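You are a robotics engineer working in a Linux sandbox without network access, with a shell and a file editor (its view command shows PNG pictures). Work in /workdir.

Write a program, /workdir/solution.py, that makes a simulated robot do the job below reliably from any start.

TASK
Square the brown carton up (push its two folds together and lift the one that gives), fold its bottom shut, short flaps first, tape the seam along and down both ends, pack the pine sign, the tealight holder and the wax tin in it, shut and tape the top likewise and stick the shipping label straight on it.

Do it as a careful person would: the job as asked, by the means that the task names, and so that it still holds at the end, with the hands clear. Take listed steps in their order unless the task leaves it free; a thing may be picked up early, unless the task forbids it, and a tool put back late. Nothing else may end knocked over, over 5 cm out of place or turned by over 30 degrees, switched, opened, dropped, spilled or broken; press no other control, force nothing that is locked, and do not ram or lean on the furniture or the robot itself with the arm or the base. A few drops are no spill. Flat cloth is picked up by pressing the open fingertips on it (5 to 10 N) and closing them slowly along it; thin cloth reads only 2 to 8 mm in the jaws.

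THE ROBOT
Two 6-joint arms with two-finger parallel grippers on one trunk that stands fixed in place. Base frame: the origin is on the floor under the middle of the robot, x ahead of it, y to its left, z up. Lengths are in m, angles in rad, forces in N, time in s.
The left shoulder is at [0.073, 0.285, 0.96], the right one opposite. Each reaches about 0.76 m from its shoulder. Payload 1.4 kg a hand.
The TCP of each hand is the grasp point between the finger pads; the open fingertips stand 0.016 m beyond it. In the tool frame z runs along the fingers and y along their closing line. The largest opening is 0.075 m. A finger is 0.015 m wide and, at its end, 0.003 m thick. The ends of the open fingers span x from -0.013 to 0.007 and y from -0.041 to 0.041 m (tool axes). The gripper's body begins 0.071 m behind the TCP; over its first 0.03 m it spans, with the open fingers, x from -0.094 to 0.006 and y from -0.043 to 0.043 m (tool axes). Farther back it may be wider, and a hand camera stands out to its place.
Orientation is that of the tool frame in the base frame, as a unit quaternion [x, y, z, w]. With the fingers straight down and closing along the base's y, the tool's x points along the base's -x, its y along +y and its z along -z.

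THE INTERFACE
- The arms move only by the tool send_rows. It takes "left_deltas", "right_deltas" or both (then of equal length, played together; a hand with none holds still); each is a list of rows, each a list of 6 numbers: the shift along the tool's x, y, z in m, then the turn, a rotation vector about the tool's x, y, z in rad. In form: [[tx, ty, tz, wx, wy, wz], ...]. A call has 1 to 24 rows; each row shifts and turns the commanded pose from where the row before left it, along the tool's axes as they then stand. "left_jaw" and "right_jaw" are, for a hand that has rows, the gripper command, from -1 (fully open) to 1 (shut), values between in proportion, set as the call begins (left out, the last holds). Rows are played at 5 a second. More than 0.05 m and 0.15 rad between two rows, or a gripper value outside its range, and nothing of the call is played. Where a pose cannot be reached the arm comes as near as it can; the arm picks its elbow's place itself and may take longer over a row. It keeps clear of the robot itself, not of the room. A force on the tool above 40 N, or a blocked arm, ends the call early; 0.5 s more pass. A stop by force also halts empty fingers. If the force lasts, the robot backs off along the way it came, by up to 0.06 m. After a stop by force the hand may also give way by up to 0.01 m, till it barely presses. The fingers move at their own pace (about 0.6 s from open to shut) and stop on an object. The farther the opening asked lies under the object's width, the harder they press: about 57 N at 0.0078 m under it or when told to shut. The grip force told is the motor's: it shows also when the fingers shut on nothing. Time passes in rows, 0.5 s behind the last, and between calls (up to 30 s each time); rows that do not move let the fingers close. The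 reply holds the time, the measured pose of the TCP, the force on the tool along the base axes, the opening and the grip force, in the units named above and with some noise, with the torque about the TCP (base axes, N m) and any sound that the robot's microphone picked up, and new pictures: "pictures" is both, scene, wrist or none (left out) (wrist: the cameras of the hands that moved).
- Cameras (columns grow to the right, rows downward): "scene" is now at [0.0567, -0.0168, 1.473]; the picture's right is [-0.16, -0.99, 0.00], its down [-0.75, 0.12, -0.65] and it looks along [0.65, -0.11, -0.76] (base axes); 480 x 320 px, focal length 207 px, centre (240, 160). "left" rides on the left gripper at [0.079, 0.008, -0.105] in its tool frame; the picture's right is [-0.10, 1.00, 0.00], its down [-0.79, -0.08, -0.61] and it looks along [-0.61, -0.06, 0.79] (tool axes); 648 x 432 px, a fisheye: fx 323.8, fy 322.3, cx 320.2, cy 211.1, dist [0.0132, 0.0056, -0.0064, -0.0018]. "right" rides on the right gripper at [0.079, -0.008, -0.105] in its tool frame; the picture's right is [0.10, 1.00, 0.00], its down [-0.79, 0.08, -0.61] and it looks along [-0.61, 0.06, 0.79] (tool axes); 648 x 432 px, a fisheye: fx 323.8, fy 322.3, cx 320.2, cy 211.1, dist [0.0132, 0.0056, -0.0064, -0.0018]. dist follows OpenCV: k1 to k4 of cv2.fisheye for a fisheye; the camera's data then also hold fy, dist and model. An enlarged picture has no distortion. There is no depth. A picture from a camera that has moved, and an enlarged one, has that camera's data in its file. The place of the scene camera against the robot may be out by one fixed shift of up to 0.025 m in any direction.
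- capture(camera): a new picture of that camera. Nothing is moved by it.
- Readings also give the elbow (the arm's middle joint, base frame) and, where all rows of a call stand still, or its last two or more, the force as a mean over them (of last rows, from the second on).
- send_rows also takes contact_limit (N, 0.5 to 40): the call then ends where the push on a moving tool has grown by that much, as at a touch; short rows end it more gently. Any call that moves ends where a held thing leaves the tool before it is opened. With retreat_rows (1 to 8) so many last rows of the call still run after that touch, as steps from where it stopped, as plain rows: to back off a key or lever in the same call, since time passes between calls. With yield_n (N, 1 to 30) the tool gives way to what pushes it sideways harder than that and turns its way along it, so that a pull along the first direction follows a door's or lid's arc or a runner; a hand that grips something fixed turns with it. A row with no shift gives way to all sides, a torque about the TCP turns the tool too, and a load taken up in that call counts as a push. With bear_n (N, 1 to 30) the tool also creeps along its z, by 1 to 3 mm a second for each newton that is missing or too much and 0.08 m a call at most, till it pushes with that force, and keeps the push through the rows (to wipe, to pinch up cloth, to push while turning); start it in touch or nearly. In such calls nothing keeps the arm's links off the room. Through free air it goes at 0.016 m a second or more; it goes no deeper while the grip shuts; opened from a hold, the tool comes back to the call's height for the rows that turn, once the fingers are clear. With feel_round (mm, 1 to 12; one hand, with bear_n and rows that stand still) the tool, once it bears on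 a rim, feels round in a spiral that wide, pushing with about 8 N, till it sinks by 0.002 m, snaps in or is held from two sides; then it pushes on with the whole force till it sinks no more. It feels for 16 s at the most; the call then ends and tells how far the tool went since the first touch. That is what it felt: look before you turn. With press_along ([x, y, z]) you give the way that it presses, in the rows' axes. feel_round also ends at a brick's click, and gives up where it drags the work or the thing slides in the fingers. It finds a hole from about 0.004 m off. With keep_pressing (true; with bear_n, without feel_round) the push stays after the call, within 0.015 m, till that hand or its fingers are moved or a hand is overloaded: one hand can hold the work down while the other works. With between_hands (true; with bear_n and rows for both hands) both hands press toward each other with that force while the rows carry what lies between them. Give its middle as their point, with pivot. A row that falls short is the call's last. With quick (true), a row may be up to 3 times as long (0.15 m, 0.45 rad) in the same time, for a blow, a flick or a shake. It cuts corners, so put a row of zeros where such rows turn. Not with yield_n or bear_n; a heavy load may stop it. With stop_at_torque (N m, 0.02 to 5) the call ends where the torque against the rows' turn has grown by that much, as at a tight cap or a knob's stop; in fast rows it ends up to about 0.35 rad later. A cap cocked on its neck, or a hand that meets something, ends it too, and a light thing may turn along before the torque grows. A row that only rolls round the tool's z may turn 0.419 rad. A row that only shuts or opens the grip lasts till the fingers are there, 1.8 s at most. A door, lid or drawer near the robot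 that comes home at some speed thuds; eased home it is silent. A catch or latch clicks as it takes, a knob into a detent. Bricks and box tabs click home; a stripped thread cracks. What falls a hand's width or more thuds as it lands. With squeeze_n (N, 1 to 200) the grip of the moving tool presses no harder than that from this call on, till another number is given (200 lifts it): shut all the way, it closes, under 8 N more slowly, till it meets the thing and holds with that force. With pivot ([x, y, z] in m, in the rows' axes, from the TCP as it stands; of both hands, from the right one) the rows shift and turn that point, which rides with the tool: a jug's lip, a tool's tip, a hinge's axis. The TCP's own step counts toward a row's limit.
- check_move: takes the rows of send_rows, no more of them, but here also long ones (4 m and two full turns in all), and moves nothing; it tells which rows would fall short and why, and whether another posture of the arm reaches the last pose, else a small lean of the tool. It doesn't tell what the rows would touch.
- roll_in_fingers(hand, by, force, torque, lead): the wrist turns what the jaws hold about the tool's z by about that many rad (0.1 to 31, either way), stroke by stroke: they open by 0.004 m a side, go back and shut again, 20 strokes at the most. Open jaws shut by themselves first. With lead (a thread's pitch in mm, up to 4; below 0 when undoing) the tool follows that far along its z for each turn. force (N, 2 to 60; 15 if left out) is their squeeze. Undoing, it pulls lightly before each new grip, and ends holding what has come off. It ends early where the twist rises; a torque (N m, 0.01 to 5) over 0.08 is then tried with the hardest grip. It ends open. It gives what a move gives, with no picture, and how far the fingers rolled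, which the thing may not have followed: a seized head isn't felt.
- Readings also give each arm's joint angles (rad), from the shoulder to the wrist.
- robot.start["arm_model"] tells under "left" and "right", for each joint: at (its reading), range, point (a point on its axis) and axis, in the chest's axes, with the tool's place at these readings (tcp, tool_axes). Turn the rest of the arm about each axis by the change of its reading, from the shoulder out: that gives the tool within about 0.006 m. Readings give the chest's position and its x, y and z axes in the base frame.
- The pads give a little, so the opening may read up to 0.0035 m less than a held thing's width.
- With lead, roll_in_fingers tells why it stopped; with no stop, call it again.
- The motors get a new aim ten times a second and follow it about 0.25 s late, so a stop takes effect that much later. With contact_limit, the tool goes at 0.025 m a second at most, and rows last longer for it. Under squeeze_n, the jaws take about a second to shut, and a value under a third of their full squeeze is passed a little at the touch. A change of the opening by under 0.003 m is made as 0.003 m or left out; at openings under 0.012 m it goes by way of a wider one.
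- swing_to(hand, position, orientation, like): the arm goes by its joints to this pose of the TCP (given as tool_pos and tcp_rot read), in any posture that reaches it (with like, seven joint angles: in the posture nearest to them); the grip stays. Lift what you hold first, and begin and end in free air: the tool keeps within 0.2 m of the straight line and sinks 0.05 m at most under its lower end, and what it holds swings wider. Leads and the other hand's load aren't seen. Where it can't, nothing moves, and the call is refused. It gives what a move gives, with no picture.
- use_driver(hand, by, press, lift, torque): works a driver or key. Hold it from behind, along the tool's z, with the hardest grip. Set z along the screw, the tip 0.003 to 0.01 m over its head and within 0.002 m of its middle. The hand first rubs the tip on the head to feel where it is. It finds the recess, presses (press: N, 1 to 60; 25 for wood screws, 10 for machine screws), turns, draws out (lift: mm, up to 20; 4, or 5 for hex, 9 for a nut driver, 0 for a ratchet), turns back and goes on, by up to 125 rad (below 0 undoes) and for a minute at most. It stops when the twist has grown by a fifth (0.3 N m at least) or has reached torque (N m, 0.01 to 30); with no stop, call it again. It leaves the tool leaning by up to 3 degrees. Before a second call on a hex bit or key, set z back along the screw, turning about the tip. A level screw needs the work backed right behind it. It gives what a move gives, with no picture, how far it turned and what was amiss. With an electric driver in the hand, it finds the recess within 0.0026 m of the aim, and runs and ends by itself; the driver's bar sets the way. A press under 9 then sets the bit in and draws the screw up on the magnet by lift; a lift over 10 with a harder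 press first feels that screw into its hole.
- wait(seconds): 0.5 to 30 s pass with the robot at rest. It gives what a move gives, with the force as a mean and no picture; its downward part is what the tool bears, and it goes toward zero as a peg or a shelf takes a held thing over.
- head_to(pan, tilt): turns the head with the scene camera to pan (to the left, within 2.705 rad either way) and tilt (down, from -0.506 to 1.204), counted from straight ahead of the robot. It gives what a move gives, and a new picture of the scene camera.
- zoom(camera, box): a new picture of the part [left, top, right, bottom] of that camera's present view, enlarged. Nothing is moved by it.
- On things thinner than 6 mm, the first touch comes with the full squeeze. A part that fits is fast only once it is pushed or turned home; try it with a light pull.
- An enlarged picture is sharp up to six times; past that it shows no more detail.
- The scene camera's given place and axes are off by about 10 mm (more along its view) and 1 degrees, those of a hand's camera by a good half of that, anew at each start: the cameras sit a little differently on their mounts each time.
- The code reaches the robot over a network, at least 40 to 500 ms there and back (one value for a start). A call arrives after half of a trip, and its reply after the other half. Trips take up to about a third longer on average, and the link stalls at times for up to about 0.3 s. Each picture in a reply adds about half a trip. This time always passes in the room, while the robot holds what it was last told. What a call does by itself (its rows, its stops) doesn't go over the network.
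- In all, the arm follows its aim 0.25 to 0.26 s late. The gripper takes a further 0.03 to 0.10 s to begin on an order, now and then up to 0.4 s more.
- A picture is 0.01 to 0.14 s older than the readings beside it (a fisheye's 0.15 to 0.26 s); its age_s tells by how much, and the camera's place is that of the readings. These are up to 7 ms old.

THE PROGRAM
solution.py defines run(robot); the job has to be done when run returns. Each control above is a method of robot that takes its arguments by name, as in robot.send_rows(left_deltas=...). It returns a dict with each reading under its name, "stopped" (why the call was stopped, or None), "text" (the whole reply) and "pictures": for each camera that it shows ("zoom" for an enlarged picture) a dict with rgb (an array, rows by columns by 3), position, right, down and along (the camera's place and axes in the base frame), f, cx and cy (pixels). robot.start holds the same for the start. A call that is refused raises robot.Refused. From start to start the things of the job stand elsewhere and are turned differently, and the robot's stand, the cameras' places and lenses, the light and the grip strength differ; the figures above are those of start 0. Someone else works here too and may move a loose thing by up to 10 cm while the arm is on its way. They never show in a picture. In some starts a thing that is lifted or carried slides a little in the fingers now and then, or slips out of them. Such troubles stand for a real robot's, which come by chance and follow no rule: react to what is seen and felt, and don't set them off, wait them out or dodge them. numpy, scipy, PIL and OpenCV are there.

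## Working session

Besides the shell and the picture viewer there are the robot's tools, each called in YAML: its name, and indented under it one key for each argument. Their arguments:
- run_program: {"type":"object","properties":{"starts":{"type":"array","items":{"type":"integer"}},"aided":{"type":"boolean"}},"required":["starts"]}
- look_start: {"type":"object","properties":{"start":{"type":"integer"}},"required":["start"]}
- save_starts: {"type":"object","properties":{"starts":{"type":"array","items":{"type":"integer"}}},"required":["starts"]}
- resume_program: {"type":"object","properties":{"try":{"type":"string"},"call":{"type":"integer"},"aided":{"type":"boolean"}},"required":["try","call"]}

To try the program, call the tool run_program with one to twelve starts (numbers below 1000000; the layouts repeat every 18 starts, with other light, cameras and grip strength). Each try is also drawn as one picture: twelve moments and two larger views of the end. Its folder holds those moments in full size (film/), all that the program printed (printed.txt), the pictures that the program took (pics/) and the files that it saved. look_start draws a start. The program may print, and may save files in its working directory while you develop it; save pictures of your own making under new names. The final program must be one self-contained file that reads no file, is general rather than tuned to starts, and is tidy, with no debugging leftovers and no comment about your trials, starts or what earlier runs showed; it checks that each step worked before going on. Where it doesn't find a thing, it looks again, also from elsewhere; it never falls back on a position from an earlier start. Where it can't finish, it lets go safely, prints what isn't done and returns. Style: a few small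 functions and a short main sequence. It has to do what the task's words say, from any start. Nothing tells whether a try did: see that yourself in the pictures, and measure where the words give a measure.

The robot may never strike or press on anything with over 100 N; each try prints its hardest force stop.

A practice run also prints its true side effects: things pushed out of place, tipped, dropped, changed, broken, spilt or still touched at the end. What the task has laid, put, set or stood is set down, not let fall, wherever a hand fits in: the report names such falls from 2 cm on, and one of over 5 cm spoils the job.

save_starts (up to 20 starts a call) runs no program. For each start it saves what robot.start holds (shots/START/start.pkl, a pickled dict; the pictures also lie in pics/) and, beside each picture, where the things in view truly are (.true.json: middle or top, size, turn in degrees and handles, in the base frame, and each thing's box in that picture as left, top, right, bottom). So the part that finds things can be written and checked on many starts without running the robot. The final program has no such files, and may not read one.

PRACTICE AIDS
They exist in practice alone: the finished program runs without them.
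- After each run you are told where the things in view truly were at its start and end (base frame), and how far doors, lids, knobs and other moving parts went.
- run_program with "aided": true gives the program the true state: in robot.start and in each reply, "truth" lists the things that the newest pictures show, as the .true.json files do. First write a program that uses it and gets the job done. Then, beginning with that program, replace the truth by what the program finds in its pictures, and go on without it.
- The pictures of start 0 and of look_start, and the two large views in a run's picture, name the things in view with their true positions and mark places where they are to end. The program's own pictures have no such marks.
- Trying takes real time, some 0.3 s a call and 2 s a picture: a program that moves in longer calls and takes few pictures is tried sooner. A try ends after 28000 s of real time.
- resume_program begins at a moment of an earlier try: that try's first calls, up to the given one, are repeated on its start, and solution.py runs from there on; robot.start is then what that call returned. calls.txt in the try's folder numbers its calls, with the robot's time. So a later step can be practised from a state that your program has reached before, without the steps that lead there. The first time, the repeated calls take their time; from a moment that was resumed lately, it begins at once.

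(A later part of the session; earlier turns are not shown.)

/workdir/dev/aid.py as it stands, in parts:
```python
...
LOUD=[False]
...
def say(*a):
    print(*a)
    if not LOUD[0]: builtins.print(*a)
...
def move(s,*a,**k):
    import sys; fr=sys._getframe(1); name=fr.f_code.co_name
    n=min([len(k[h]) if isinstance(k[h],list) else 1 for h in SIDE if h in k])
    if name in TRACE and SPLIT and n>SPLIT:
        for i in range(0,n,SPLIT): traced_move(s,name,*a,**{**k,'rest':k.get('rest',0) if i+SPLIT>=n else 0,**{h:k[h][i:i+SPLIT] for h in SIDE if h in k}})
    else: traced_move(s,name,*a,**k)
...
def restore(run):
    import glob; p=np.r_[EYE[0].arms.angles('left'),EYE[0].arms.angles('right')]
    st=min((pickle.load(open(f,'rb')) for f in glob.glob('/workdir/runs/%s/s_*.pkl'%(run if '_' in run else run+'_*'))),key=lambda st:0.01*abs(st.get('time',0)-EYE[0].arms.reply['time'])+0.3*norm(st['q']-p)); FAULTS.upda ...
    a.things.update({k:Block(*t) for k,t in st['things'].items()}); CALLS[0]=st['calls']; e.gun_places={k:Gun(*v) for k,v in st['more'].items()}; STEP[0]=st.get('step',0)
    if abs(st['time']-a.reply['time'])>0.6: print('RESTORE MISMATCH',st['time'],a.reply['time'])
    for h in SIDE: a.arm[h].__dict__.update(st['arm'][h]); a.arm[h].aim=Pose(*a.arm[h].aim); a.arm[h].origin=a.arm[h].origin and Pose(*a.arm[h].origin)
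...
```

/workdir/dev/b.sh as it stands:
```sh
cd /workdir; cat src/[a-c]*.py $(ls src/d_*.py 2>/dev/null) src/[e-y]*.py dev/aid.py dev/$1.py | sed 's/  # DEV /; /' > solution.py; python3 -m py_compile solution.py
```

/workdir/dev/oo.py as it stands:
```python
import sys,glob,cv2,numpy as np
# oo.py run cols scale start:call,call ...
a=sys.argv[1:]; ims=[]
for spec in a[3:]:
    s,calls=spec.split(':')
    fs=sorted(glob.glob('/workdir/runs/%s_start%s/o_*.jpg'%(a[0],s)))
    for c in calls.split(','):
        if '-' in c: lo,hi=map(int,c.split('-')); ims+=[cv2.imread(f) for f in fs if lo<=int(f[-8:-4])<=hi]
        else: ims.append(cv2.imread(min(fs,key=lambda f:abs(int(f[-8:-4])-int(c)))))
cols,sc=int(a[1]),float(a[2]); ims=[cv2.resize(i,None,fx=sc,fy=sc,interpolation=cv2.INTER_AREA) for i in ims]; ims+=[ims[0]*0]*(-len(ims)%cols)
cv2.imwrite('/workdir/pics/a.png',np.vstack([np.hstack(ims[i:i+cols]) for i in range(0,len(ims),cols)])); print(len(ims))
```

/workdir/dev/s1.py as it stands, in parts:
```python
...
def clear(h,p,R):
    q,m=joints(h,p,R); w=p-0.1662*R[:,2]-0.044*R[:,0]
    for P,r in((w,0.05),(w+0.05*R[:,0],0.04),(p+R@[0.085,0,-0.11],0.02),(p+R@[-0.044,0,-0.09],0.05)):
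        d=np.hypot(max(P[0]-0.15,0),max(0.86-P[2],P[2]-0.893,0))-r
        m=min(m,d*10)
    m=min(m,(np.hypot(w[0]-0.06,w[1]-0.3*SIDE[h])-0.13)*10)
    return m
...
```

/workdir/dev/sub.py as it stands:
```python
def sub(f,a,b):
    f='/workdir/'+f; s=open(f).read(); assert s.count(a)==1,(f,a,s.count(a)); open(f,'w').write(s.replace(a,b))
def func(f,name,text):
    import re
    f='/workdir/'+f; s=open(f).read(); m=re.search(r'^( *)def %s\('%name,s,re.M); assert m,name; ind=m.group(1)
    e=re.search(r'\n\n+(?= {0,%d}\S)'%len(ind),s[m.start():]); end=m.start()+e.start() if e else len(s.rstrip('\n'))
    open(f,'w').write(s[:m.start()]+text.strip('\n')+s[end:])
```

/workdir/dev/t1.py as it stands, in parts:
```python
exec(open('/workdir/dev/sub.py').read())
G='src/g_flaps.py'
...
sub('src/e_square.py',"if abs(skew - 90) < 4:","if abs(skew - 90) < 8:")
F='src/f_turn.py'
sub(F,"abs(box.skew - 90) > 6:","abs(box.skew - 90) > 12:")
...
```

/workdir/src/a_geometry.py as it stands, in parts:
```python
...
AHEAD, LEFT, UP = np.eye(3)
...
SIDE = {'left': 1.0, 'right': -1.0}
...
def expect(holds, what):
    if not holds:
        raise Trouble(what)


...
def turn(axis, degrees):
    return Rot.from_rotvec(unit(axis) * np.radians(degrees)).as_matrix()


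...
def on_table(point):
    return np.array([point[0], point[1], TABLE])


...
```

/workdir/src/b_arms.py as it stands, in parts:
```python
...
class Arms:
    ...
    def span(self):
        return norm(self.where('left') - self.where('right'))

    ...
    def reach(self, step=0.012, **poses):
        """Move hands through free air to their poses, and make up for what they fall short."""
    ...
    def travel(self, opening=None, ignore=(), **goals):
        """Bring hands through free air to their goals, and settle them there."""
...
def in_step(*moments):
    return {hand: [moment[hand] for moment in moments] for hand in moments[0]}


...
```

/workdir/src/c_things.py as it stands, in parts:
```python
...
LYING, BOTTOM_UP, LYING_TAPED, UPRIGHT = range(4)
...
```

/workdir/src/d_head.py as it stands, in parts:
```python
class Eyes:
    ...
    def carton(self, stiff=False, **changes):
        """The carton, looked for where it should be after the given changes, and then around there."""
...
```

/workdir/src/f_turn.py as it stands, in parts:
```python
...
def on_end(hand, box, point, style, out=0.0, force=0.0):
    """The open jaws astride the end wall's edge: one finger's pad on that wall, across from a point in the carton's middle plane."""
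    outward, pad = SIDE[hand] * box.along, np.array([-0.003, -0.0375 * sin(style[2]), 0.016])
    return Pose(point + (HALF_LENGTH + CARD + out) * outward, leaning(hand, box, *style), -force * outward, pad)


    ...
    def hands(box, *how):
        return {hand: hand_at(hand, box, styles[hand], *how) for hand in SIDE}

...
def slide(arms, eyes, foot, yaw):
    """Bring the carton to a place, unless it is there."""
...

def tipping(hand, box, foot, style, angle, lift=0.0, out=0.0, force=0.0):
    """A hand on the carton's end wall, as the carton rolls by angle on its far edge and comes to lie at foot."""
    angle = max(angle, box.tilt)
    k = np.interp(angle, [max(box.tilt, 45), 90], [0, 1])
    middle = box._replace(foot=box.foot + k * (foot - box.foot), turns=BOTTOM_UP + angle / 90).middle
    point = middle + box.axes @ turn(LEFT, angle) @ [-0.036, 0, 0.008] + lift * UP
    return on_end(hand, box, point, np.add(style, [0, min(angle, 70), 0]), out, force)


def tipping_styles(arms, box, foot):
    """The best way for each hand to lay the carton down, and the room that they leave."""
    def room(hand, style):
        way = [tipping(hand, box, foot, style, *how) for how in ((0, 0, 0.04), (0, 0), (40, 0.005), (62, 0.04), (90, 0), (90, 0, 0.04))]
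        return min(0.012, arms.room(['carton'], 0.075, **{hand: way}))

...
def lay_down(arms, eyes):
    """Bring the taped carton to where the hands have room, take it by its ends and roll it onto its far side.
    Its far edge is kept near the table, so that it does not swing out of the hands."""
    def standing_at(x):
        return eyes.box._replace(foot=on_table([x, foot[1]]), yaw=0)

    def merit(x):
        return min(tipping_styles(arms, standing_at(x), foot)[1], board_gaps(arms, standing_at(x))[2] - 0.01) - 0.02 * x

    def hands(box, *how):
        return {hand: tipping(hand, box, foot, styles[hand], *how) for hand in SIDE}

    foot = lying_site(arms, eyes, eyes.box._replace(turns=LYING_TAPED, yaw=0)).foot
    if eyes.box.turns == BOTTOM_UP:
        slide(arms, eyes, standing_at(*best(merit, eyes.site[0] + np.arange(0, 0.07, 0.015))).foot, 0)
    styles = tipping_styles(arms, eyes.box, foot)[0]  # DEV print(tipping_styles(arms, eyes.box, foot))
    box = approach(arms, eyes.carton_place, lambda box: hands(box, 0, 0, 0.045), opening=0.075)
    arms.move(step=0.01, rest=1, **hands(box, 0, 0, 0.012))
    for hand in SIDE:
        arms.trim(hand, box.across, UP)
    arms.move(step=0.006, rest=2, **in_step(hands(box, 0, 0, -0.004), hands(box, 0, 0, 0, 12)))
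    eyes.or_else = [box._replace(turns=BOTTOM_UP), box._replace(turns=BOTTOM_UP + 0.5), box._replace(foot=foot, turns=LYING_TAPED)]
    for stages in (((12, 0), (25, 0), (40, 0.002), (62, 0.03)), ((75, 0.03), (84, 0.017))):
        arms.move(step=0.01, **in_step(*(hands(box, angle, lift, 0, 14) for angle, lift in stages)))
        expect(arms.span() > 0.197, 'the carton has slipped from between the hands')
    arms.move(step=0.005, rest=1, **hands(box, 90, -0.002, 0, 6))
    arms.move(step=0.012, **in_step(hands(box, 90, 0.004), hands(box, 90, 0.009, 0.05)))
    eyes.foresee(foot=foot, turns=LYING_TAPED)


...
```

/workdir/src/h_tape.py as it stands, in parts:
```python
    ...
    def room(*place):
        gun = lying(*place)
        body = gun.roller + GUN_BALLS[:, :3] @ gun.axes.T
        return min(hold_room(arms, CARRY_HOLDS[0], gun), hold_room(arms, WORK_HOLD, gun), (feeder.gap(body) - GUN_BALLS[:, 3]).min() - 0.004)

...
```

resume_program:
  try: "180_start107"
  call: 324
  aided: true

```text
start 107: the program ran to its end; ended at 662 s after 29 calls; force stops 0; side effects: none; picture: runs/182_start107/film.png
truly, at the start (base frame, m): pine sign middle [0.493, -0.445, 0.764], turned -91.0 degrees; brown carton inside top [0.297, 0.006, 0.818], turned -79.0 degrees; tealight holder middle [0.371, -0.49, 0.775], turned -97.0 degrees; wax tin middle [0.376, -0.392, 0.769], turned -93.0 degrees; shipping label middle [0.464, 0.365, 0.83], turned -91.0 degrees; brown carton left bottom flap middle [0.252, 0.028, 0.748], turned to 0.0 degrees (shut 90.0, open 0.0); brown carton left wall middle [0.335, 0.045, 0.748], turned to 2.0 degrees (shut 90.0, open 0.0); brown carton front bottom flap middle [0.254, -0.002, 0.742], turned to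 0.0 degrees (shut 90.0, open 0.0); brown carton left top flap middle [0.418, 0.061, 0.748], turned to 0.0 degrees (shut 90.0, open 0.0); brown carton front top flap middle [0.428, 0.032, 0.742], turned to 0.0 degrees (shut 90.0, open 0.0); brown carton back bottom flap middle [0.283, -0.149, 0.751], turned to 0.0 degrees (shut 90.0, open 0.0); brown carton back wall middle [0.37, -0.132, 0.751], turned to 178.0 degrees (shut 90.0, open 0.0); red tape gun middle [0.39, 0.226, 0.784], turned -1.0 degrees; brown carton right bottom flap middle [0.292, -0.178, 0.744], turned to -0.0 degrees (shut 90.0, open 0.0); brown carton right wall middle [0.376, -0.162, 0.744], turned to 2.0 degrees (shut 90.0, open 0.0); brown carton back top flap middle [0.457, -0.115, 0.751], turned to 0.0 degrees (shut 90.0, open 0.0)
truly, at the end (base frame, m): brown carton middle [0.38, -0.004, 0.895], turned -91.0 degrees; pine sign middle [0.493, -0.445, 0.764], turned -91.0 degrees; brown carton inside top [0.425, -0.005, 0.819], turned -91.0 degrees; tealight holder middle [0.371, -0.49, 0.775], turned -97.0 degrees; wax tin middle [0.376, -0.392, 0.769], turned -93.0 degrees; shipping label middle [0.464, 0.365, 0.83], turned -91.0 degrees; brown carton front top flap middle [0.291, -0.003, 0.895], turned to 0.2 degrees (shut 90.0, open 0.0); brown carton front bottom flap middle [0.43, -0.005, 0.857], turned to 90.6 degrees (shut 90.0, open 0.0); brown carton right wall middle [0.378, -0.111, 0.818], turned to 90.2 degrees (shut 90.0, open 0.0); brown carton left wall middle [0.382, 0.103, 0.819], turned to 90.2 degrees (shut 90.0, open 0.0); brown carton left bottom flap middle [0.425, 0.064, 0.818], turned to 94.8 degrees (shut 90.0, open 0.0); brown carton right top flap middle [0.293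, -0.109, 0.819], turned to 0.0 degrees (shut 90.0, open 0.0); brown carton left top flap middle [0.297, 0.104, 0.819], turned to 0.0 degrees (shut 90.0, open 0.0); brown carton back bottom flap middle [0.43, -0.005, 0.78], turned to 90.6 degrees (shut 90.0, open 0.0); brown carton back wall middle [0.38, -0.004, 0.742], turned to 89.8 degrees (shut 90.0, open 0.0); brown carton back top flap middle [0.291, -0.002, 0.742], turned to 0.7 degrees (shut 90.0, open 0.0)
truly, parts that move: brown carton left bottom flap turns from 90 (shut) to 0 (open) degrees: 0 at the start, -44.2 to 172 on the way, 94.8 at the end; brown carton left wall turns from 90 (shut) to 0 (open) degrees: 2 at the start, 2 to 135 on the way, 90.2 at the end; brown carton front bottom flap turns from 90 (shut) to 0 (open) degrees: 0 at the start, 0 to 90.9 on the way, 90.6 at the end; brown carton left top flap turns from 90 (shut) to 0 (open) degrees: 0 at the start, 0 to 0 on the way, 0 at the end; brown carton front top flap turns from 90 (shut) to 0 (open) degrees: 0 at the start, -0.2 to 4.6 on the way, 0.2 at the end; brown carton back bottom flap turns from 90 (shut) to 0 (open) degrees: 0 at the start, -7.6 to 90.8 on the way, 90.6 at the end; brown carton back wall turns from 90 (shut) to 0 (open) degrees: 178 at the start, 45 to 178 on the way, 89.8 at the end; brown carton right bottom flap turns from 90 (shut) to 0 (open) degrees: -0 at the start, -43.8 to 172 on the way, 94.4 at the end
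 623 #326 BOX 1 (0.389 -0.003) y-34 a90[90 90 90 90] ?
 623 #326 > lay_down
 623 #327 > shift
{'left': (38, 58, -90), 'right': (30, 70, 90)} [0.012, 0.012]
 630 #330 BOX 1 (0.389 -0.003) y-34 a90[90 90 90 90] TRUE 1 (0.388 -0.003) y-35 a90[91 91 97 96]
 640 #336 BOX 1 (0.387 -0.001) y-1 a90[90 90 90 90] TRUE 1 (0.385 -0.002) y-2 a90[91 91 96 96]
({'left': (26, 35, -90), 'right': (26, 35, 90)}, 0.012)
 640 #337 BOX 1 (0.386 -0.001) y-1 a90[90 90 90 90] TRUE 1 (0.385 -0.002) y-2 a90[91 91 96 96]
 646 #339 BOX 1 (0.386 -0.001) y-1 a90[90 90 90 90] TRUE 1 (0.385 -0.002) y-2 a90[91 91 96 96]
 648 #341  .lay_d L(0 0 -1)F(0 4 5) R(1 -1 0)F(1 -2 4) T 1 (0.385 -0.002) y-2 a90[91 91 96 96] in (-8 121 -36)(25 -90 37) (-8 -119 -35)(25 90 34)
 649 #343  .lay_d L(-2 -3 0)F(0 6 5) R(-2 2 3)F(-5 -6 3) T 1 (0.390 -0.003) y-1 a90[91 91 96 96] in (-8 110 -37)(25 -90 36) (-5 -105 -38)(27 89 37)
 652 #345  .lay_d L(1 2 -1)F(5 6 -6) R(1 -4 0)F(1 -7 -8) T 1 (0.388 -0.003) y-1 a90[91 91 96 96] in (-8 108 -38)(25 -90 36) (-6 -103 -39)(26 90 35)
 653 #347  .lay_d L(-6 2 -3)F(-2 10 -6) R(-6 -4 -6)F(-1 -9 -6) T 1 (0.393 -0.004) y-2 a90[91 91 96 96] OFF 10 -1 0.013 in (-14 108 -38)(26 -89 38) (-15 -102 -35)(25 91 33)
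 655 #349  .lay_d L(-3 3 -2)F(-8 10 -1) R(-5 -4 -4)F(-6 -10 -1) T 1 (0.394 -0.004) y-2 a90[91 91 96 96] OFF 17 0 0.018 in (-17 108 -42)(29 -90 33) (-19 -102 -39)(29 90 32)
 657 #351  .lay_d L(-1 4 -2)F(-7 10 -2) R(-5 -2 -2)F(-8 -10 -2) T 1 (0.399 -0.005) y-2 a90[91 91 95 96] OFF 22 -0 0.021 in (-18 108 -45)(34 -90 27) (-20 -102 -41)(35 90 26)
 659 #353  .lay_d L(3 26 -18)F(-8 -2 0) R(-1 -23 -18)F(-7 3 0) T 2 (0.380 -0.004) y-1 a90 in (-6 86 -133)(9 -94 34) (-8 -82 -133)(9 93 35)
#353 TROUBLE the carton has slipped from between the hands
```

```bash
cd /workdir && python3 dev/oo.py 182 3 0.9 107:341-353
```

```text
9
```

View /workdir/pics/a.png

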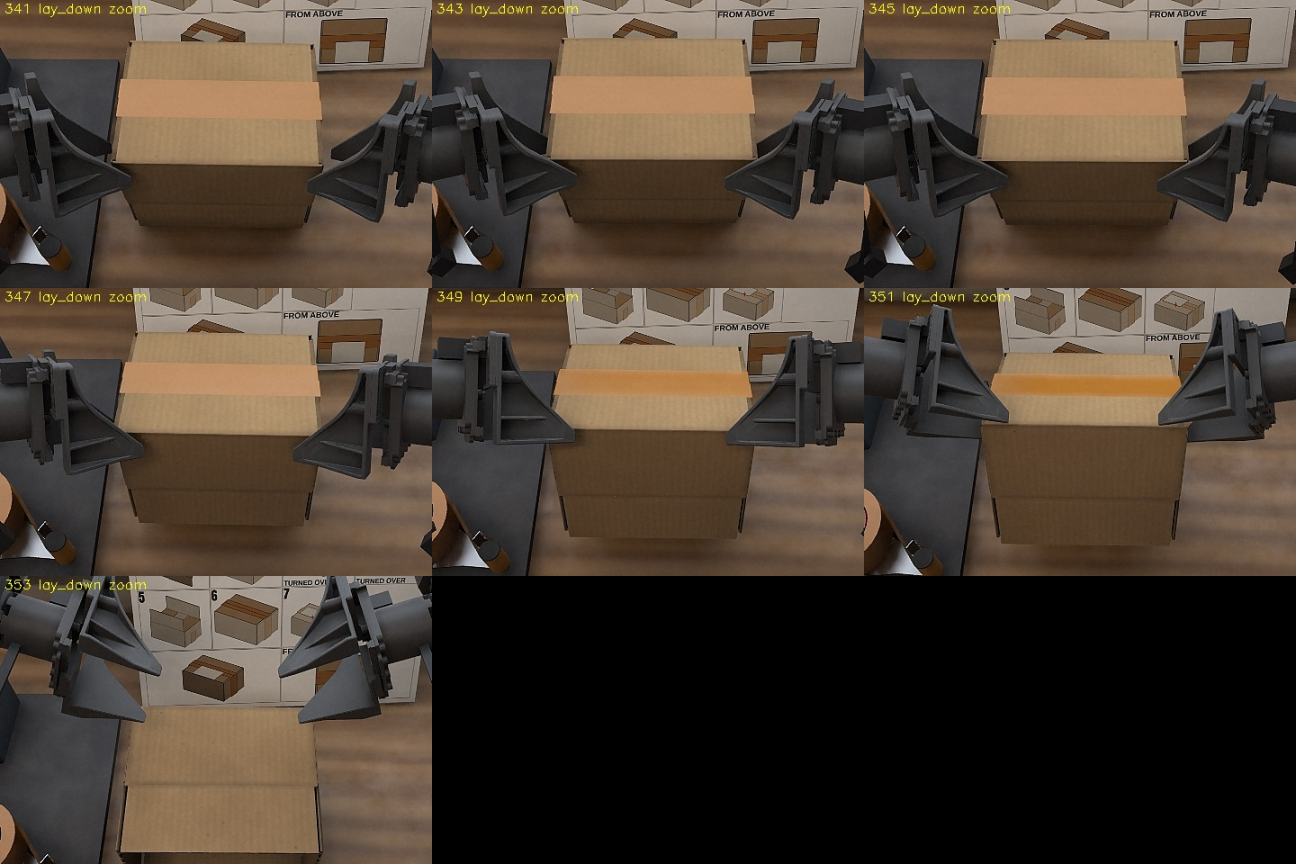

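```bash
cd /workdir && cp -r src src_bak182 && python3 - <<'E'
exec(open('/workdir/dev/sub.py').read())
func('src/f_turn.py','tipping','''def tipping(hand, box, foot, style, angle, lift=0.0, out=0.0, force=0.0):
    """A hand on the carton's end wall, as the carton rolls by angle and comes to lie at foot.
    While its far edge passes under the hands it cannot slide, so there the carton is led ahead and over it."""
    angle = max(angle, box.tilt)
    over = box.foot + 0.0025 * max(0, min(angle, 58) - max(box.tilt, 20)) * box.across
    k = np.interp(angle, [max(box.tilt, 58), 88], [0, 1])
    middle = box._replace(foot=over + k * (foot - over), turns=BOTTOM_UP + angle / 90).middle
    point = middle + box.axes @ turn(LEFT, angle) @ [-0.036, 0, 0.008] + lift * UP
    return on_end(hand, box, point, np.add(style, [0, min(angle, 70), 0]), out, force)
''')
sub('src/f_turn.py','(40, 0.005), (62, 0.04), (90, 0)','(40, 0), (58, 0.005), (90, 0)')
sub('src/f_turn.py','''    for stages in (((12, 0), (25, 0), (40, 0.002), (62, 0.03)), ((75, 0.03), (84, 0.017))):
        arms.move(step=0.01, **in_step(*(hands(box, angle, lift, 0, 14) for angle, lift in stages)))
        expect(arms.span() > 0.197, 'the carton has slipped from between the hands')
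    arms.move(step=0.005, rest=1, **hands(box, 90, -0.002, 0, 6))
''','''    for stages in (((10, 0), (20, 0), (32, 0), (45, 0)), ((58, 0.002), (72, 0.012), (84, 0.012), (90, 0.002))):
        arms.move(step=0.016, **in_step(*(hands(box, angle, lift, 0, 14) for angle, lift in stages)))
        expect(arms.span() > 0.197, 'the carton has slipped from between the hands')
    arms.move(step=0.005, rest=1, **hands(box, 90, -0.002, 0, 6))
''')
E
sh dev/b.sh m3
```

```text
(no output)
```

resume_program:
  try: "180_start107"
  call: 324
  aided: true

```text
start 107: the program ran to its end; ended at 668 s after 37 calls; force stops 0; side effects: order carton is still touched; picture: runs/183_start107/film.png
truly, at the start (base frame, m): pine sign middle [0.493, -0.445, 0.764], turned -91.0 degrees; brown carton inside top [0.297, 0.006, 0.818], turned -79.0 degrees; tealight holder middle [0.371, -0.49, 0.775], turned -97.0 degrees; wax tin middle [0.376, -0.392, 0.769], turned -93.0 degrees; shipping label middle [0.464, 0.365, 0.83], turned -91.0 degrees; brown carton left bottom flap middle [0.252, 0.028, 0.748], turned to 0.0 degrees (shut 90.0, open 0.0); brown carton left wall middle [0.335, 0.045, 0.748], turned to 2.0 degrees (shut 90.0, open 0.0); brown carton front bottom flap middle [0.254, -0.002, 0.742], turned to 0.0 degrees (shut 90.0, open 0.0); brown carton left top flap middle [0.418, 0.061, 0.748], turned to 0.0 degrees (shut 90.0, open 0.0); brown carton front top flap middle [0.428, 0.032, 0.742], turned to 0.0 degrees (shut 90.0, open 0.0); brown carton back bottom flap middle [0.283, -0.149, 0.751], turned to 0.0 degrees (shut 90.0, open 0.0); brown carton back wall middle [0.37, -0.132, 0.751], turned to 178.0 degrees (shut 90.0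, open 0.0); red tape gun middle [0.39, 0.226, 0.784], turned -1.0 degrees; brown carton right bottom flap middle [0.292, -0.178, 0.744], turned to -0.0 degrees (shut 90.0, open 0.0); brown carton right wall middle [0.376, -0.162, 0.744], turned to 2.0 degrees (shut 90.0, open 0.0); brown carton back top flap middle [0.457, -0.115, 0.751], turned to 0.0 degrees (shut 90.0, open 0.0)
truly, at the end (base frame, m): brown carton middle [0.469, -0.005, 0.895], turned -91.0 degrees; shipping label middle [0.464, 0.365, 0.83], turned -91.0 degrees; brown carton front top flap middle [0.38, -0.004, 0.895], turned to 0.2 degrees (shut 90.0, open 0.0); brown carton right wall middle [0.468, -0.112, 0.818], turned to 90.2 degrees (shut 90.0, open 0.0); brown carton right top flap middle [0.383, -0.11, 0.819], turned to 0.0 degrees (shut 90.0, open 0.0); brown carton left wall middle [0.471, 0.102, 0.818], turned to 90.2 degrees (shut 90.0, open 0.0); brown carton left top flap middle [0.386, 0.103, 0.818], turned to 0.0 degrees (shut 90.0, open 0.0); brown carton front bottom flap middle [0.519, -0.006, 0.857], turned to 90.6 degrees (shut 90.0, open 0.0); brown carton back wall middle [0.469, -0.004, 0.742], turned to 89.8 degrees (shut 90.0, open 0.0); brown carton back top flap middle [0.38, -0.003, 0.743], turned to 1.3 degrees (shut 90.0, open 0.0); carton leaflet middle [0.638, -0.088, 0.873], turned -88.0 degrees; black work board middle [0.398, 0.294, 0.747], turned -91.0 degrees; red tape gun middle [0.29, 0.336, 0.784], turned -81.0 degrees; label feeder middle [0.49, 0.364, 0.792], turned -91.0 degrees
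truly, parts that move: brown carton left bottom flap turns from 90 (shut) to 0 (open) degrees: 0 at the start, 0 to 97.3 on the way, 95.1 at the end; brown carton left wall turns from 90 (shut) to 0 (open) degrees: 2 at the start, 2 to 90.3 on the way, 90.2 at the end; brown carton front bottom flap turns from 90 (shut) to 0 (open) degrees: 0 at the start, 0 to 90.6 on the way, 90.6 at the end; brown carton left top flap turns from 90 (shut) to 0 (open) degrees: 0 at the start, 0 to 0 on the way, 0 at the end; brown carton front top flap turns from 90 (shut) to 0 (open) degrees: 0 at the start, 0 to 0.8 on the way, 0.2 at the end; brown carton back bottom flap turns from 90 (shut) to 0 (open) degrees: 0 at the start, 0 to 90.8 on the way, 90.6 at the end; brown carton back wall turns from 90 (shut) to 0 (open) degrees: 178 at the start, 89.8 to 178 on the way, 89.8 at the end; brown carton right bottom flap turns from 90 (shut) to 0 (open) degrees: -0 at the start, -0 to 96.3 on the way, 94.4 at the end
 623 #326 BOX 1 (0.389 -0.003) y-34 a90[90 90 90 90] ?
 623 #326 > lay_down
 623 #327 > shift
{'left': (38, 58, -90), 'right': (30, 70, 90)} [0.012, 0.012]
 630 #330 BOX 1 (0.389 -0.003) y-34 a90[90 90 90 90] TRUE 1 (0.388 -0.003) y-35 a90[91 91 97 96]
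 641 #336 BOX 1 (0.387 -0.002) y-1 a90[90 90 90 90] TRUE 1 (0.385 -0.002) y-2 a90[91 91 96 96]
({'left': (26, 35, -90), 'right': (26, 35, 90)}, 0.012)
 641 #337 BOX 1 (0.386 -0.002) y-1 a90[90 90 90 90] TRUE 1 (0.385 -0.002) y-2 a90[91 91 96 96]
 646 #339 BOX 1 (0.386 -0.002) y-1 a90[90 90 90 90] TRUE 1 (0.385 -0.002) y-2 a90[91 91 96 96]
 648 #341  .lay_d L(-1 0 -1)F(1 4 5) R(2 0 0)F(0 -3 5) T 1 (0.385 -0.002) y-2 a90[91 91 96 96] in (-9 121 -35)(25 -89 37) (-7 -120 -35)(26 90 34)
 650 #343  .lay_d L(-2 -3 0)F(0 6 5) R(-1 2 3)F(-5 -6 4) T 1 (0.390 -0.004) y-1 a90[91 91 96 96] in (-8 110 -38)(25 -89 37) (-5 -104 -39)(26 89 36)
 652 #345  .lay_d L(1 2 0)F(4 7 -3) R(3 -4 0)F(1 -7 -8) T 1 (0.387 -0.004) y-2 a90[91 91 96 96] in (-8 108 -39)(25 -90 36) (-7 -103 -39)(26 91 34)
 654 #347  .lay_d L(-10 2 -8)F(-1 10 -6) R(-7 -5 -7)F(-1 -9 -7) T 1 (0.392 -0.003) y-2 a90[91 91 96 96] OFF 9 0 0.015 in (-13 108 -34)(22 -90 38) (-13 -103 -35)(24 91 35)
 655 #349  .lay_d L(-5 2 -5)F(-7 10 0) R(-5 -4 -5)F(-7 -10 -1) T 1 (0.393 -0.004) y-2 a90[91 91 96 96] OFF 18 -0 0.018 in (-14 108 -41)(24 -90 36) (-15 -103 -38)(26 91 34)
 657 #351  .lay_d L(-4 4 -3)F(-8 10 -1) R(-5 -3 -5)F(-7 -9 -1) T 1 (0.423 -0.006) y-2 a90[91 91 95 96] OFF 29 -0 0.022 in (-12 108 -40)(25 -90 36) (-14 -102 -38)(27 90 34)
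 658 #353  .lay_d L(-2 4 -5)F(-10 10 -1) R(-4 -4 -6)F(-10 -9 -1) T 1 (0.454 -0.006) y-2 a90[91 91 90 96] OFF 41 0 0.019 in (-11 108 -41)(26 -90 34) (-13 -102 -39)(28 90 34)
 660 #355  .lay_d L(13 42 -25)F(-12 -2 -1) R(9 -39 -26)F(-10 3 -2) T 2 (0.471 -0.005) y-1 a90 in (13 68 -117)(10 -94 31) (12 -68 -117)(9 94 33)
 662 #357  .lay_d L(10 43 -29)F(-13 -3 0) R(6 -40 -29)F(-11 3 0) T 2 (0.471 -0.005) y-1 a90 in (29 68 -113)(17 -94 29) (29 -66 -112)(16 94 30)
 663 #359  .lay_d L(10 43 -30)F(12 3 1) R(9 -37 -28)F(10 -6 1) T 2 (0.469 -0.005) y-1 a90 in (46 69 -92)(17 -95 26) (47 -68 -89)(17 95 28)
 665 #361  .lay_d L(6 44 -54)F(4 3 8) R(5 -36 -52)F(7 -8 8) T 2 (0.469 -0.005) y-1 a90 in (46 68 -92)(15 -97 21) (47 -69 -90)(16 97 21)
#361 TROUBLE the carton has slipped from between the hands
```

```bash
cd /workdir && python3 - <<'E'
exec(open('/workdir/dev/sub.py').read())
sub('src/f_turn.py','hands(box, 0, 0, 0, 12)','hands(box, 0, 0, 0, 20)')
sub('src/f_turn.py','lift, 0, 14)','lift, 0, 22)')
sub('src/f_turn.py','((58, 0.002), (72','((52, 0), (58, 0.002), (72')
E
sh dev/b.sh m3
```

```text
(no output)
```

resume_program:
  try: "180_start107"
  call: 324
  aided: true

```text
start 107: the program ran to its end; ended at 676 s after 46 calls; force stops 0; side effects: none; picture: runs/184_start107/film.png
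truly, at the start (base frame, m): pine sign middle [0.493, -0.445, 0.764], turned -91.0 degrees; brown carton inside top [0.297, 0.006, 0.818], turned -79.0 degrees; tealight holder middle [0.371, -0.49, 0.775], turned -97.0 degrees; wax tin middle [0.376, -0.392, 0.769], turned -93.0 degrees; shipping label middle [0.464, 0.365, 0.83], turned -91.0 degrees; brown carton left bottom flap middle [0.252, 0.028, 0.748], turned to 0.0 degrees (shut 90.0, open 0.0); brown carton left wall middle [0.335, 0.045, 0.748], turned to 2.0 degrees (shut 90.0, open 0.0); brown carton front bottom flap middle [0.254, -0.002, 0.742], turned to 0.0 degrees (shut 90.0, open 0.0); brown carton left top flap middle [0.418, 0.061, 0.748], turned to 0.0 degrees (shut 90.0, open 0.0); brown carton front top flap middle [0.428, 0.032, 0.742], turned to 0.0 degrees (shut 90.0, open 0.0); brown carton back bottom flap middle [0.283, -0.149, 0.751], turned to 0.0 degrees (shut 90.0, open 0.0); brown carton back wall middle [0.37, -0.132, 0.751], turned to 178.0 degrees (shut 90.0, open 0.0); red tape gun middle [0.39, 0.226, 0.784], turned -1.0 degrees; brown carton right bottom flap middle [0.292, -0.178, 0.744], turned to -0.0 degrees (shut 90.0, open 0.0); brown carton right wall middle [0.376, -0.162, 0.744], turned to 2.0 degrees (shut 90.0, open 0.0); brown carton back top flap middle [0.457, -0.115, 0.751], turned to 0.0 degrees (shut 90.0, open 0.0)
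truly, at the end (base frame, m): brown carton middle [0.397, -0.002, 0.895], turned -92.0 degrees; shipping label middle [0.464, 0.365, 0.83], turned -91.0 degrees; brown carton left wall middle [0.401, 0.105, 0.819], turned to 90.3 degrees (shut 90.0, open 0.0); brown carton right wall middle [0.394, -0.109, 0.818], turned to 90.3 degrees (shut 90.0, open 0.0); brown carton right bottom flap middle [0.439, -0.072, 0.819], turned to 94.0 degrees (shut 90.0, open 0.0); brown carton left top flap middle [0.316, 0.108, 0.819], turned to 0.0 degrees (shut 90.0, open 0.0); brown carton right top flap middle [0.309, -0.106, 0.819], turned to 0.0 degrees (shut 90.0, open 0.0); brown carton front bottom flap middle [0.448, -0.004, 0.857], turned to 90.5 degrees (shut 90.0, open 0.0); brown carton front top flap middle [0.308, 0.0, 0.895], turned to -0.1 degrees (shut 90.0, open 0.0); brown carton back bottom flap middle [0.448, -0.003, 0.78], turned to 90.5 degrees (shut 90.0, open 0.0); black work board middle [0.398, 0.294, 0.747], turned -91.0 degrees; carton leaflet middle [0.638, -0.088, 0.873], turned -88.0 degrees; label feeder middle [0.49, 0.364, 0.792], turned -91.0 degrees; red tape gun middle [0.29, 0.336, 0.784], turned -81.0 degrees; brown carton back top flap middle [0.308, 0.001, 0.743], turned to 1.3 degrees (shut 90.0, open 0.0); red work board middle [0.424, -0.442, 0.747], turned -93.0 degrees
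truly, parts that move: brown carton left bottom flap turns from 90 (shut) to 0 (open) degrees: 0 at the start, 0 to 97.3 on the way, 93.5 at the end; brown carton left wall turns from 90 (shut) to 0 (open) degrees: 2 at the start, 2 to 90.3 on the way, 90.3 at the end; brown carton front bottom flap turns from 90 (shut) to 0 (open) degrees: 0 at the start, 0 to 90.6 on the way, 90.5 at the end; brown carton left top flap turns from 90 (shut) to 0 (open) degrees: 0 at the start, 0 to 0 on the way, 0 at the end; brown carton front top flap turns from 90 (shut) to 0 (open) degrees: 0 at the start, -0.1 to 0.8 on the way, -0.1 at the end; brown carton back bottom flap turns from 90 (shut) to 0 (open) degrees: 0 at the start, 0 to 90.8 on the way, 90.5 at the end; brown carton back wall turns from 90 (shut) to 0 (open) degrees: 178 at the start, 89.7 to 178 on the way, 89.7 at the end; brown carton right bottom flap turns from 90 (shut) to 0 (open) degrees: -0 at the start, -0 to 96.3 on the way, 94 at the end
90[91 91 96 96]
 646 #339 BOX 1 (0.388 -0.002) y-1 a90[90 90 90 90] TRUE 1 (0.387 -0.002) y-2 a90[91 91 96 96]
 648 #341  .lay_d L(0 1 -1)F(1 4 5) R(1 -1 0)F(1 -2 4) T 1 (0.387 -0.002) y-2 a90[91 91 96 96] in (-8 120 -36)(25 -89 37) (-8 -120 -34)(26 90 34)
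 650 #343  .lay_d L(-2 -3 0)F(0 6 5) R(-1 2 3)F(-4 -5 3) T 1 (0.391 -0.004) y-1 a90[91 91 96 96] in (-7 110 -37)(25 -89 37) (-5 -105 -38)(26 89 36)
 653 #345  .lay_d L(3 3 -1)F(5 13 -5) R(3 -5 0)F(1 -14 -5) T 1 (0.389 -0.004) y-2 a90[91 91 96 96] in (-8 107 -40)(25 -90 36) (-7 -102 -39)(25 91 33)
 654 #347  .lay_d L(-8 3 -7)F(0 16 -6) R(-6 -6 -8)F(-2 -15 -6) T 1 (0.394 -0.003) y-2 a90[91 91 96 96] OFF 9 -0 0.016 in (-12 107 -36)(24 -89 38) (-11 -101 -35)(24 91 33)
 656 #349  .lay_d L(-2 4 -3)F(-7 17 -1) R(-2 -5 -5)F(-7 -17 -1) T 1 (0.392 -0.004) y-1 a90[91 91 95 96] OFF 21 -0 0.020 in (-8 107 -39)(23 -90 36) (-10 -101 -39)(24 91 34)
 658 #351  .lay_d L(-1 6 -4)F(-8 18 -1) R(-3 -4 -4)F(-7 -17 -1) T 1 (0.422 -0.007) y-1 a90[91 91 95 96] OFF 38 -0 0.021 in (-6 107 -43)(19 -91 38) (-8 -101 -41)(21 90 38)
 659 #353  .lay_d L(-2 8 -7)F(-9 16 0) R(-6 -3 0)F(-7 -15 -2) T 2 (0.425 -0.007) y-1 a90 OFF -0 2 0.052 in (-9 107 -49)(-7 -92 37) (-11 -99 -49)(-9 87 48)
 660 #355  .lay_d L(-2 12 -16)F(-10 14 0) R(-5 -1 5)F(-11 -16 -3) T 2 (0.442 -0.008) y-1 a90 OFF 7 6 0.052 in (-7 107 -49)(-5 -95 30) (-10 -98 -49)(-10 83 55)
 662 #357  .lay_d L(-1 16 -27)F(-12 14 2) R(-3 0 13)F(-13 -14 -5) T 2 (0.455 -0.007) y-1 a90 OFF 13 10 0.051 in (-6 107 -52)(-2 -98 18) (-9 -97 -49)(-11 77 63)
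 663 #359  .lay_d L(-6 24 -45)F(-11 12 2) R(0 1 22)F(-14 -17 -6) T 2 (0.427 -0.004) y-4 a90 OFF 23 17 0.052 in (-4 107 -54)(6 -100 0) (-9 -98 -47)(-14 68 72)
 665 #361  .lay_d L(-2 24 -54)F(9 21 6) R(10 0 13)F(8 -24 -4) T 2 (0.405 -0.002) y-6 a90 OFF 23 16 0.038 in (-1 107 -55)(4 -100 -4) (-8 -98 -45)(-6 70 71)
 666 #363  .lay_d L(-9 21 -73)F(5 20 11) R(12 -2 -8)F(4 -26 6) T 2 (0.406 0.001) y-8 a90 OFF 21 15 0.036 in (-1 106 -53)(-1 -99 -11) (-8 -99 -42)(2 74 67)
 669 #365  .lay_d L(-3 4 -14)F(0 6 4) R(3 -2 -1)F(-2 -6 2) T 2 (0.398 -0.002) y-2 a90 in (-31 108 -46)(8 -93 36) (-29 -103 -34)(15 89 42)
 670 #367  .lay_d L(-1 1 -9)F(-5 -1 -2) R(-4 -1 -2)F(-3 0 -3) T 2 (0.397 -0.002) y-2 a90 in (-31 110 -49)(9 -92 39) (-35 -104 -42)(13 90 42)
 672 #369  .lay_d L(-4 1 -6)F(-12 -4 1) R(-6 -2 -6)F(-10 4 2) T 2 (0.397 -0.002) y-2 a90 in (-33 160 -51)(9 -90 42) (-38 -154 -51)(12 90 43)
 672 #370 BOX 2 (0.398 -0.001) y-1 a90 TRUE 2 (0.397 -0.002) y-2 a90
```

```bash
cd /workdir && python3 - <<'E'
exec(open('/workdir/dev/sub.py').read())
sub('src/f_turn.py','hands(box, 0, 0, 0, 20)','hands(box, 0, 0, 0, 12)')
func('src/f_turn.py','tipping','''def tipping(hand, box, foot, style, angle, lift=0.0, out=0.0, force=0.0):
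    """A hand high on the carton's end wall, as the carton rolls by angle on its far edge and comes to lie at foot.
    That edge cannot slide while it passes under the hands, so there the carton is led ahead and over it."""
    angle = max(angle, box.tilt)
    over = box.foot + 0.0025 * max(0, min(angle, 55) - max(box.tilt, 18)) * box.across
    k = np.interp(angle, [max(box.tilt, 55), 88], [0, 1])
    middle = box._replace(foot=over + k * (foot - over), turns=BOTTOM_UP + angle / 90).middle
    point = middle + box.axes @ turn(LEFT, angle) @ [-0.032, 0, 0.024] + lift * UP
    return on_end(hand, box, point, np.add(style, [0, min(angle, 70), 0]), out, force)
''')
sub('src/f_turn.py','(40, 0), (58, 0.005), (90, 0)','(36, 0), (55, 0), (90, 0)')
sub('src/f_turn.py','''    for stages in (((10, 0), (20, 0), (32, 0), (45, 0)), ((52, 0), (58, 0.002), (72, 0.012), (84, 0.012), (90, 0.002))):
        arms.move(step=0.016, **in_step(*(hands(box, angle, lift, 0, 22) for angle, lift in stages)))
''','''    for angles in ((9, 18, 30, 42), (55, 66, 76, 86)):
        arms.move(step=0.013, **in_step(*(hands(box, angle, -0.002, 0, 14) for angle in angles)))
''')
sub('src/f_turn.py','''take it by its ends and roll it onto its far side.
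    Its far edge is kept near the table, so that it does not swing out of the hands."""''','''take it by its ends and roll it onto its far side."""''')
E
sh dev/b.sh m3
```

```text
(no output)
```

resume_program:
  try: "180_start107"
  call: 324
  aided: true

```text
start 107: the program ran to its end; ended at 675 s after 45 calls; force stops 0; side effects: none; picture: runs/185_start107/film.png
truly, at the start (base frame, m): pine sign middle [0.493, -0.445, 0.764], turned -91.0 degrees; brown carton inside top [0.297, 0.006, 0.818], turned -79.0 degrees; tealight holder middle [0.371, -0.49, 0.775], turned -97.0 degrees; wax tin middle [0.376, -0.392, 0.769], turned -93.0 degrees; shipping label middle [0.464, 0.365, 0.83], turned -91.0 degrees; brown carton left bottom flap middle [0.252, 0.028, 0.748], turned to 0.0 degrees (shut 90.0, open 0.0); brown carton left wall middle [0.335, 0.045, 0.748], turned to 2.0 degrees (shut 90.0, open 0.0); brown carton front bottom flap middle [0.254, -0.002, 0.742], turned to 0.0 degrees (shut 90.0, open 0.0); brown carton left top flap middle [0.418, 0.061, 0.748], turned to 0.0 degrees (shut 90.0, open 0.0); brown carton front top flap middle [0.428, 0.032, 0.742], turned to 0.0 degrees (shut 90.0, open 0.0); brown carton back bottom flap middle [0.283, -0.149, 0.751], turned to 0.0 degrees (shut 90.0, open 0.0); brown carton back wall middle [0.37, -0.132, 0.751], turned to 178.0 degrees (shut 90.0, open 0.0); red tape gun middle [0.39, 0.226, 0.784], turned -1.0 degrees; brown carton right bottom flap middle [0.292, -0.178, 0.744], turned to -0.0 degrees (shut 90.0, open 0.0); brown carton right wall middle [0.376, -0.162, 0.744], turned to 2.0 degrees (shut 90.0, open 0.0); brown carton back top flap middle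 [0.457, -0.115, 0.751], turned to 0.0 degrees (shut 90.0, open 0.0)
truly, at the end (base frame, m): brown carton middle [0.286, 0.002, 0.866], turned -92.0 degrees; pine sign middle [0.493, -0.445, 0.764], turned -91.0 degrees; brown carton inside top [0.363, 0.0, 0.911], turned -92.0 degrees; wax tin middle [0.376, -0.392, 0.769], turned -93.0 degrees; shipping label middle [0.464, 0.365, 0.83], turned -91.0 degrees; brown carton left wall middle [0.366, 0.107, 0.866], turned to 90.2 degrees (shut 90.0, open 0.0); brown carton right wall middle [0.36, -0.107, 0.866], turned to 90.2 degrees (shut 90.0, open 0.0); brown carton left bottom flap middle [0.365, 0.069, 0.911], turned to 93.8 degrees (shut 90.0, open 0.0); brown carton right bottom flap middle [0.361, -0.069, 0.91], turned to 95.5 degrees (shut 90.0, open 0.0); brown carton back wall middle [0.44, -0.002, 0.866], turned to 89.8 degrees (shut 90.0, open 0.0); brown carton left top flap middle [0.366, 0.106, 0.782], turned to 0.6 degrees (shut 90.0, open 0.0); brown carton back bottom flap middle [0.401, -0.001, 0.917], turned to 90.5 degrees (shut 90.0, open 0.0); brown carton right top flap middle [0.36, -0.107, 0.782], turned to -0.0 degrees (shut 90.0, open 0.0); brown carton front bottom flap middle [0.324, 0.001, 0.917], turned to 90.6 degrees (shut 90.0, open 0.0); brown carton back top flap middle [0.439, -0.002, 0.778], turned to 0.9 degrees (shut 90.0, open 0.0); carton leaflet middle [0.638, -0.088, 0.873], turned -88.0 degrees
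truly, parts that move: brown carton left bottom flap turns from 90 (shut) to 0 (open) degrees: 0 at the start, 0 to 97.3 on the way, 93.8 at the end; brown carton left wall turns from 90 (shut) to 0 (open) degrees: 2 at the start, 2 to 90.3 on the way, 90.2 at the end; brown carton front bottom flap turns from 90 (shut) to 0 (open) degrees: 0 at the start, 0 to 90.6 on the way, 90.6 at the end; brown carton left top flap turns from 90 (shut) to 0 (open) degrees: 0 at the start, 0 to 0.6 on the way, 0.6 at the end; brown carton front top flap turns from 90 (shut) to 0 (open) degrees: 0 at the start, 0 to 0.8 on the way, 0.2 at the end; brown carton back bottom flap turns from 90 (shut) to 0 (open) degrees: 0 at the start, 0 to 90.8 on the way, 90.5 at the end; brown carton back wall turns from 90 (shut) to 0 (open) degrees: 178 at the start, 89.8 to 178 on the way, 89.8 at the end; brown carton right bottom flap turns from 90 (shut) to 0 (open) degrees: -0 at the start, -0 to 96.3 on the way, 95.5 at the end
002) y-1 a90[90 90 90 90] TRUE 1 (0.387 -0.002) y-2 a90[91 91 96 96]
 647 #341  .lay_d L(1 0 1)F(1 4 4) R(1 0 0)F(0 -3 5) T 1 (0.387 -0.002) y-2 a90[91 91 96 96] in (-23 121 -33)(24 -90 37) (-23 -120 -30)(26 90 34)
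 649 #343  .lay_d L(0 -3 1)F(0 6 4) R(1 3 2)F(-4 -5 3) T 1 (0.390 -0.005) y-2 a90[91 91 96 96] in (-22 110 -35)(25 -89 38) (-21 -105 -34)(26 90 35)
 651 #345  .lay_d L(4 3 0)F(3 7 -3) R(4 -3 1)F(2 -7 -7) T 1 (0.388 -0.005) y-2 a90[91 91 96 96] in (-23 108 -36)(25 -90 36) (-23 -103 -35)(26 91 34)
 653 #347  .lay_d L(-7 3 -6)F(-1 10 -6) R(-6 -4 -7)F(-2 -9 -6) T 1 (0.394 -0.004) y-2 a90[91 91 96 96] OFF 8 -0 0.013 in (-28 108 -32)(25 -89 38) (-27 -103 -30)(24 91 33)
 654 #349  .lay_d L(-6 3 -6)F(-6 10 0) R(-8 -4 -9)F(-7 -10 -1) T 1 (0.400 -0.005) y-2 a90[91 91 96 96] OFF 11 0 0.013 in (-35 108 -37)(27 -90 34) (-39 -102 -34)(28 91 32)
 656 #351  .lay_d L(-5 5 -5)F(-7 10 -1) R(-8 -2 -6)F(-7 -11 -1) T 1 (0.431 -0.007) y-2 a90[91 91 95 96] OFF 18 0 0.018 in (-35 108 -36)(30 -90 31) (-37 -102 -33)(31 90 30)
 657 #353  .lay_d L(-4 5 -8)F(-9 9 -1) R(-7 -4 -6)F(-8 -9 -1) T 1 (0.458 -0.007) y-2 a90[91 91 95 96] OFF 29 -0 0.022 in (-32 107 -33)(31 -90 30) (-32 -101 -29)(32 90 29)
 659 #355  .lay_d L(-1 5 -10)F(-14 9 -2) R(-4 -4 -9)F(-9 -10 -1) T 1 (0.492 -0.008) y-1 a90[91 91 90 96] OFF 42 -0 0.019 in (-23 107 -33)(31 -91 29) (-24 -101 -30)(32 90 30)
 661 #357  .lay_d L(-1 6 -9)F(-12 8 -1) R(-3 -4 -5)F(-12 -9 0) T 1 (0.484 -0.007) y-1 a90[91 91 90 96] OFF 39 0 0.020 in (-9 107 -24)(37 -91 20) (-8 -101 -20)(39 90 20)
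 662 #359  .lay_d L(3 6 -9)F(-4 12 2) R(-2 -3 -6)F(1 -14 3) T 1 (0.471 -0.007) y-2 a90[91 91 94 96] OFF 33 0 0.021 in (6 107 -16)(40 -91 13) (5 -101 -10)(42 90 12)
 664 #361  .lay_d L(4 6 -15)F(10 17 2) R(5 -4 -15)F(8 -19 2) T 1 (0.457 -0.006) y-2 a90[91 91 94 96] OFF 24 -0 0.015 in (13 107 -12)(39 -92 6) (13 -101 -11)(41 91 2)
 666 #363  .lay_d L(-3 3 -21)F(-1 7 6) R(1 -3 -21)F(0 -10 6) T 1 (0.455 -0.005) y-2 a90[91 90 94 96] OFF 23 -0 0.015 in (15 109 -5)(38 -92 7) (15 -102 -5)(40 92 2)
 668 #365  .lay_d L(-3 2 -16)F(-7 -3 -2) R(-1 -1 -16)F(-4 -1 0) T 1 (0.448 -0.004) y-2 a90[91 90 94 96] OFF 23 -0 0.019 in (14 110 3)(39 -92 7) (14 -104 5)(40 91 3)
 670 #367  .lay_d L(-3 1 -7)F(-12 -3 0) R(-5 -2 -8)F(-10 5 1) T 1 (0.363 -0.000) y-2 a90[91 90 94 96] in (0 159 83)(42 -90 -10) (-1 -154 87)(42 90 -11)
 670 #368 BOX 2 (0.405 0.000) y-1 a90 TRUE 1 (0.363 -0.000) y-2 a90[91 90 94 96] Q 1.00 0.13 0.74
 670 #369 BOX 1 (0.364 0.001) y-1 a90[90 90 90 90]
```

```bash
cd /workdir && cat > dev/m3.py <<'E'
TRIES=1; TRACE={'hang'}; SHOW='zoom'; FORCES=True; SPLIT=0; LOCAL=True; LOUD=[1]
def hang(arms,eyes,tilt,toward,force):
    box=eyes.carton(); st={'left':(tilt,toward,-90),'right':(tilt,toward,90)}
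    def hands(out=0,f=0,lift=0): return {h:on_end(h,box,box.middle+(lift+0.015)*UP,st[h],out,f) for h in SIDE}
    say('tilt',tilt,force,arms.room(['carton'],0.075,**{h:[p] for h,p in hands().items()}))
    T=set(TRACE); TRACE.clear()
    arms.travel(opening=0.075,**hands(0.04)); arms.reach(**hands(0.012))
    arms.move(step=0.006,rest=2,**in_step(hands(-0.004),hands(0,force)))
    arms.move(step=0.01,rest=1,**hands(0,force,0.025))
    TRACE.update(T); arms.move(rest=1,**hands(0,force,0.025))
    arms.move(rest=10,**hands(0,force,0.025)); TRACE.clear()
    arms.move(step=0.008,**in_step(hands(0,force,0),hands(),hands(0.04))); TRACE.update(T)
def main(arms,eyes):
    restore('180'); eyes.carton()
    slide(arms,eyes,on_table([0.4,0]),0)
    for t,f in ((20,12),(30,12),(40,12),(52,12),(40,7),(30,12)): hang(arms,eyes,t,85,f)
E
sh dev/b.sh m3
```

```text
(no output)
```

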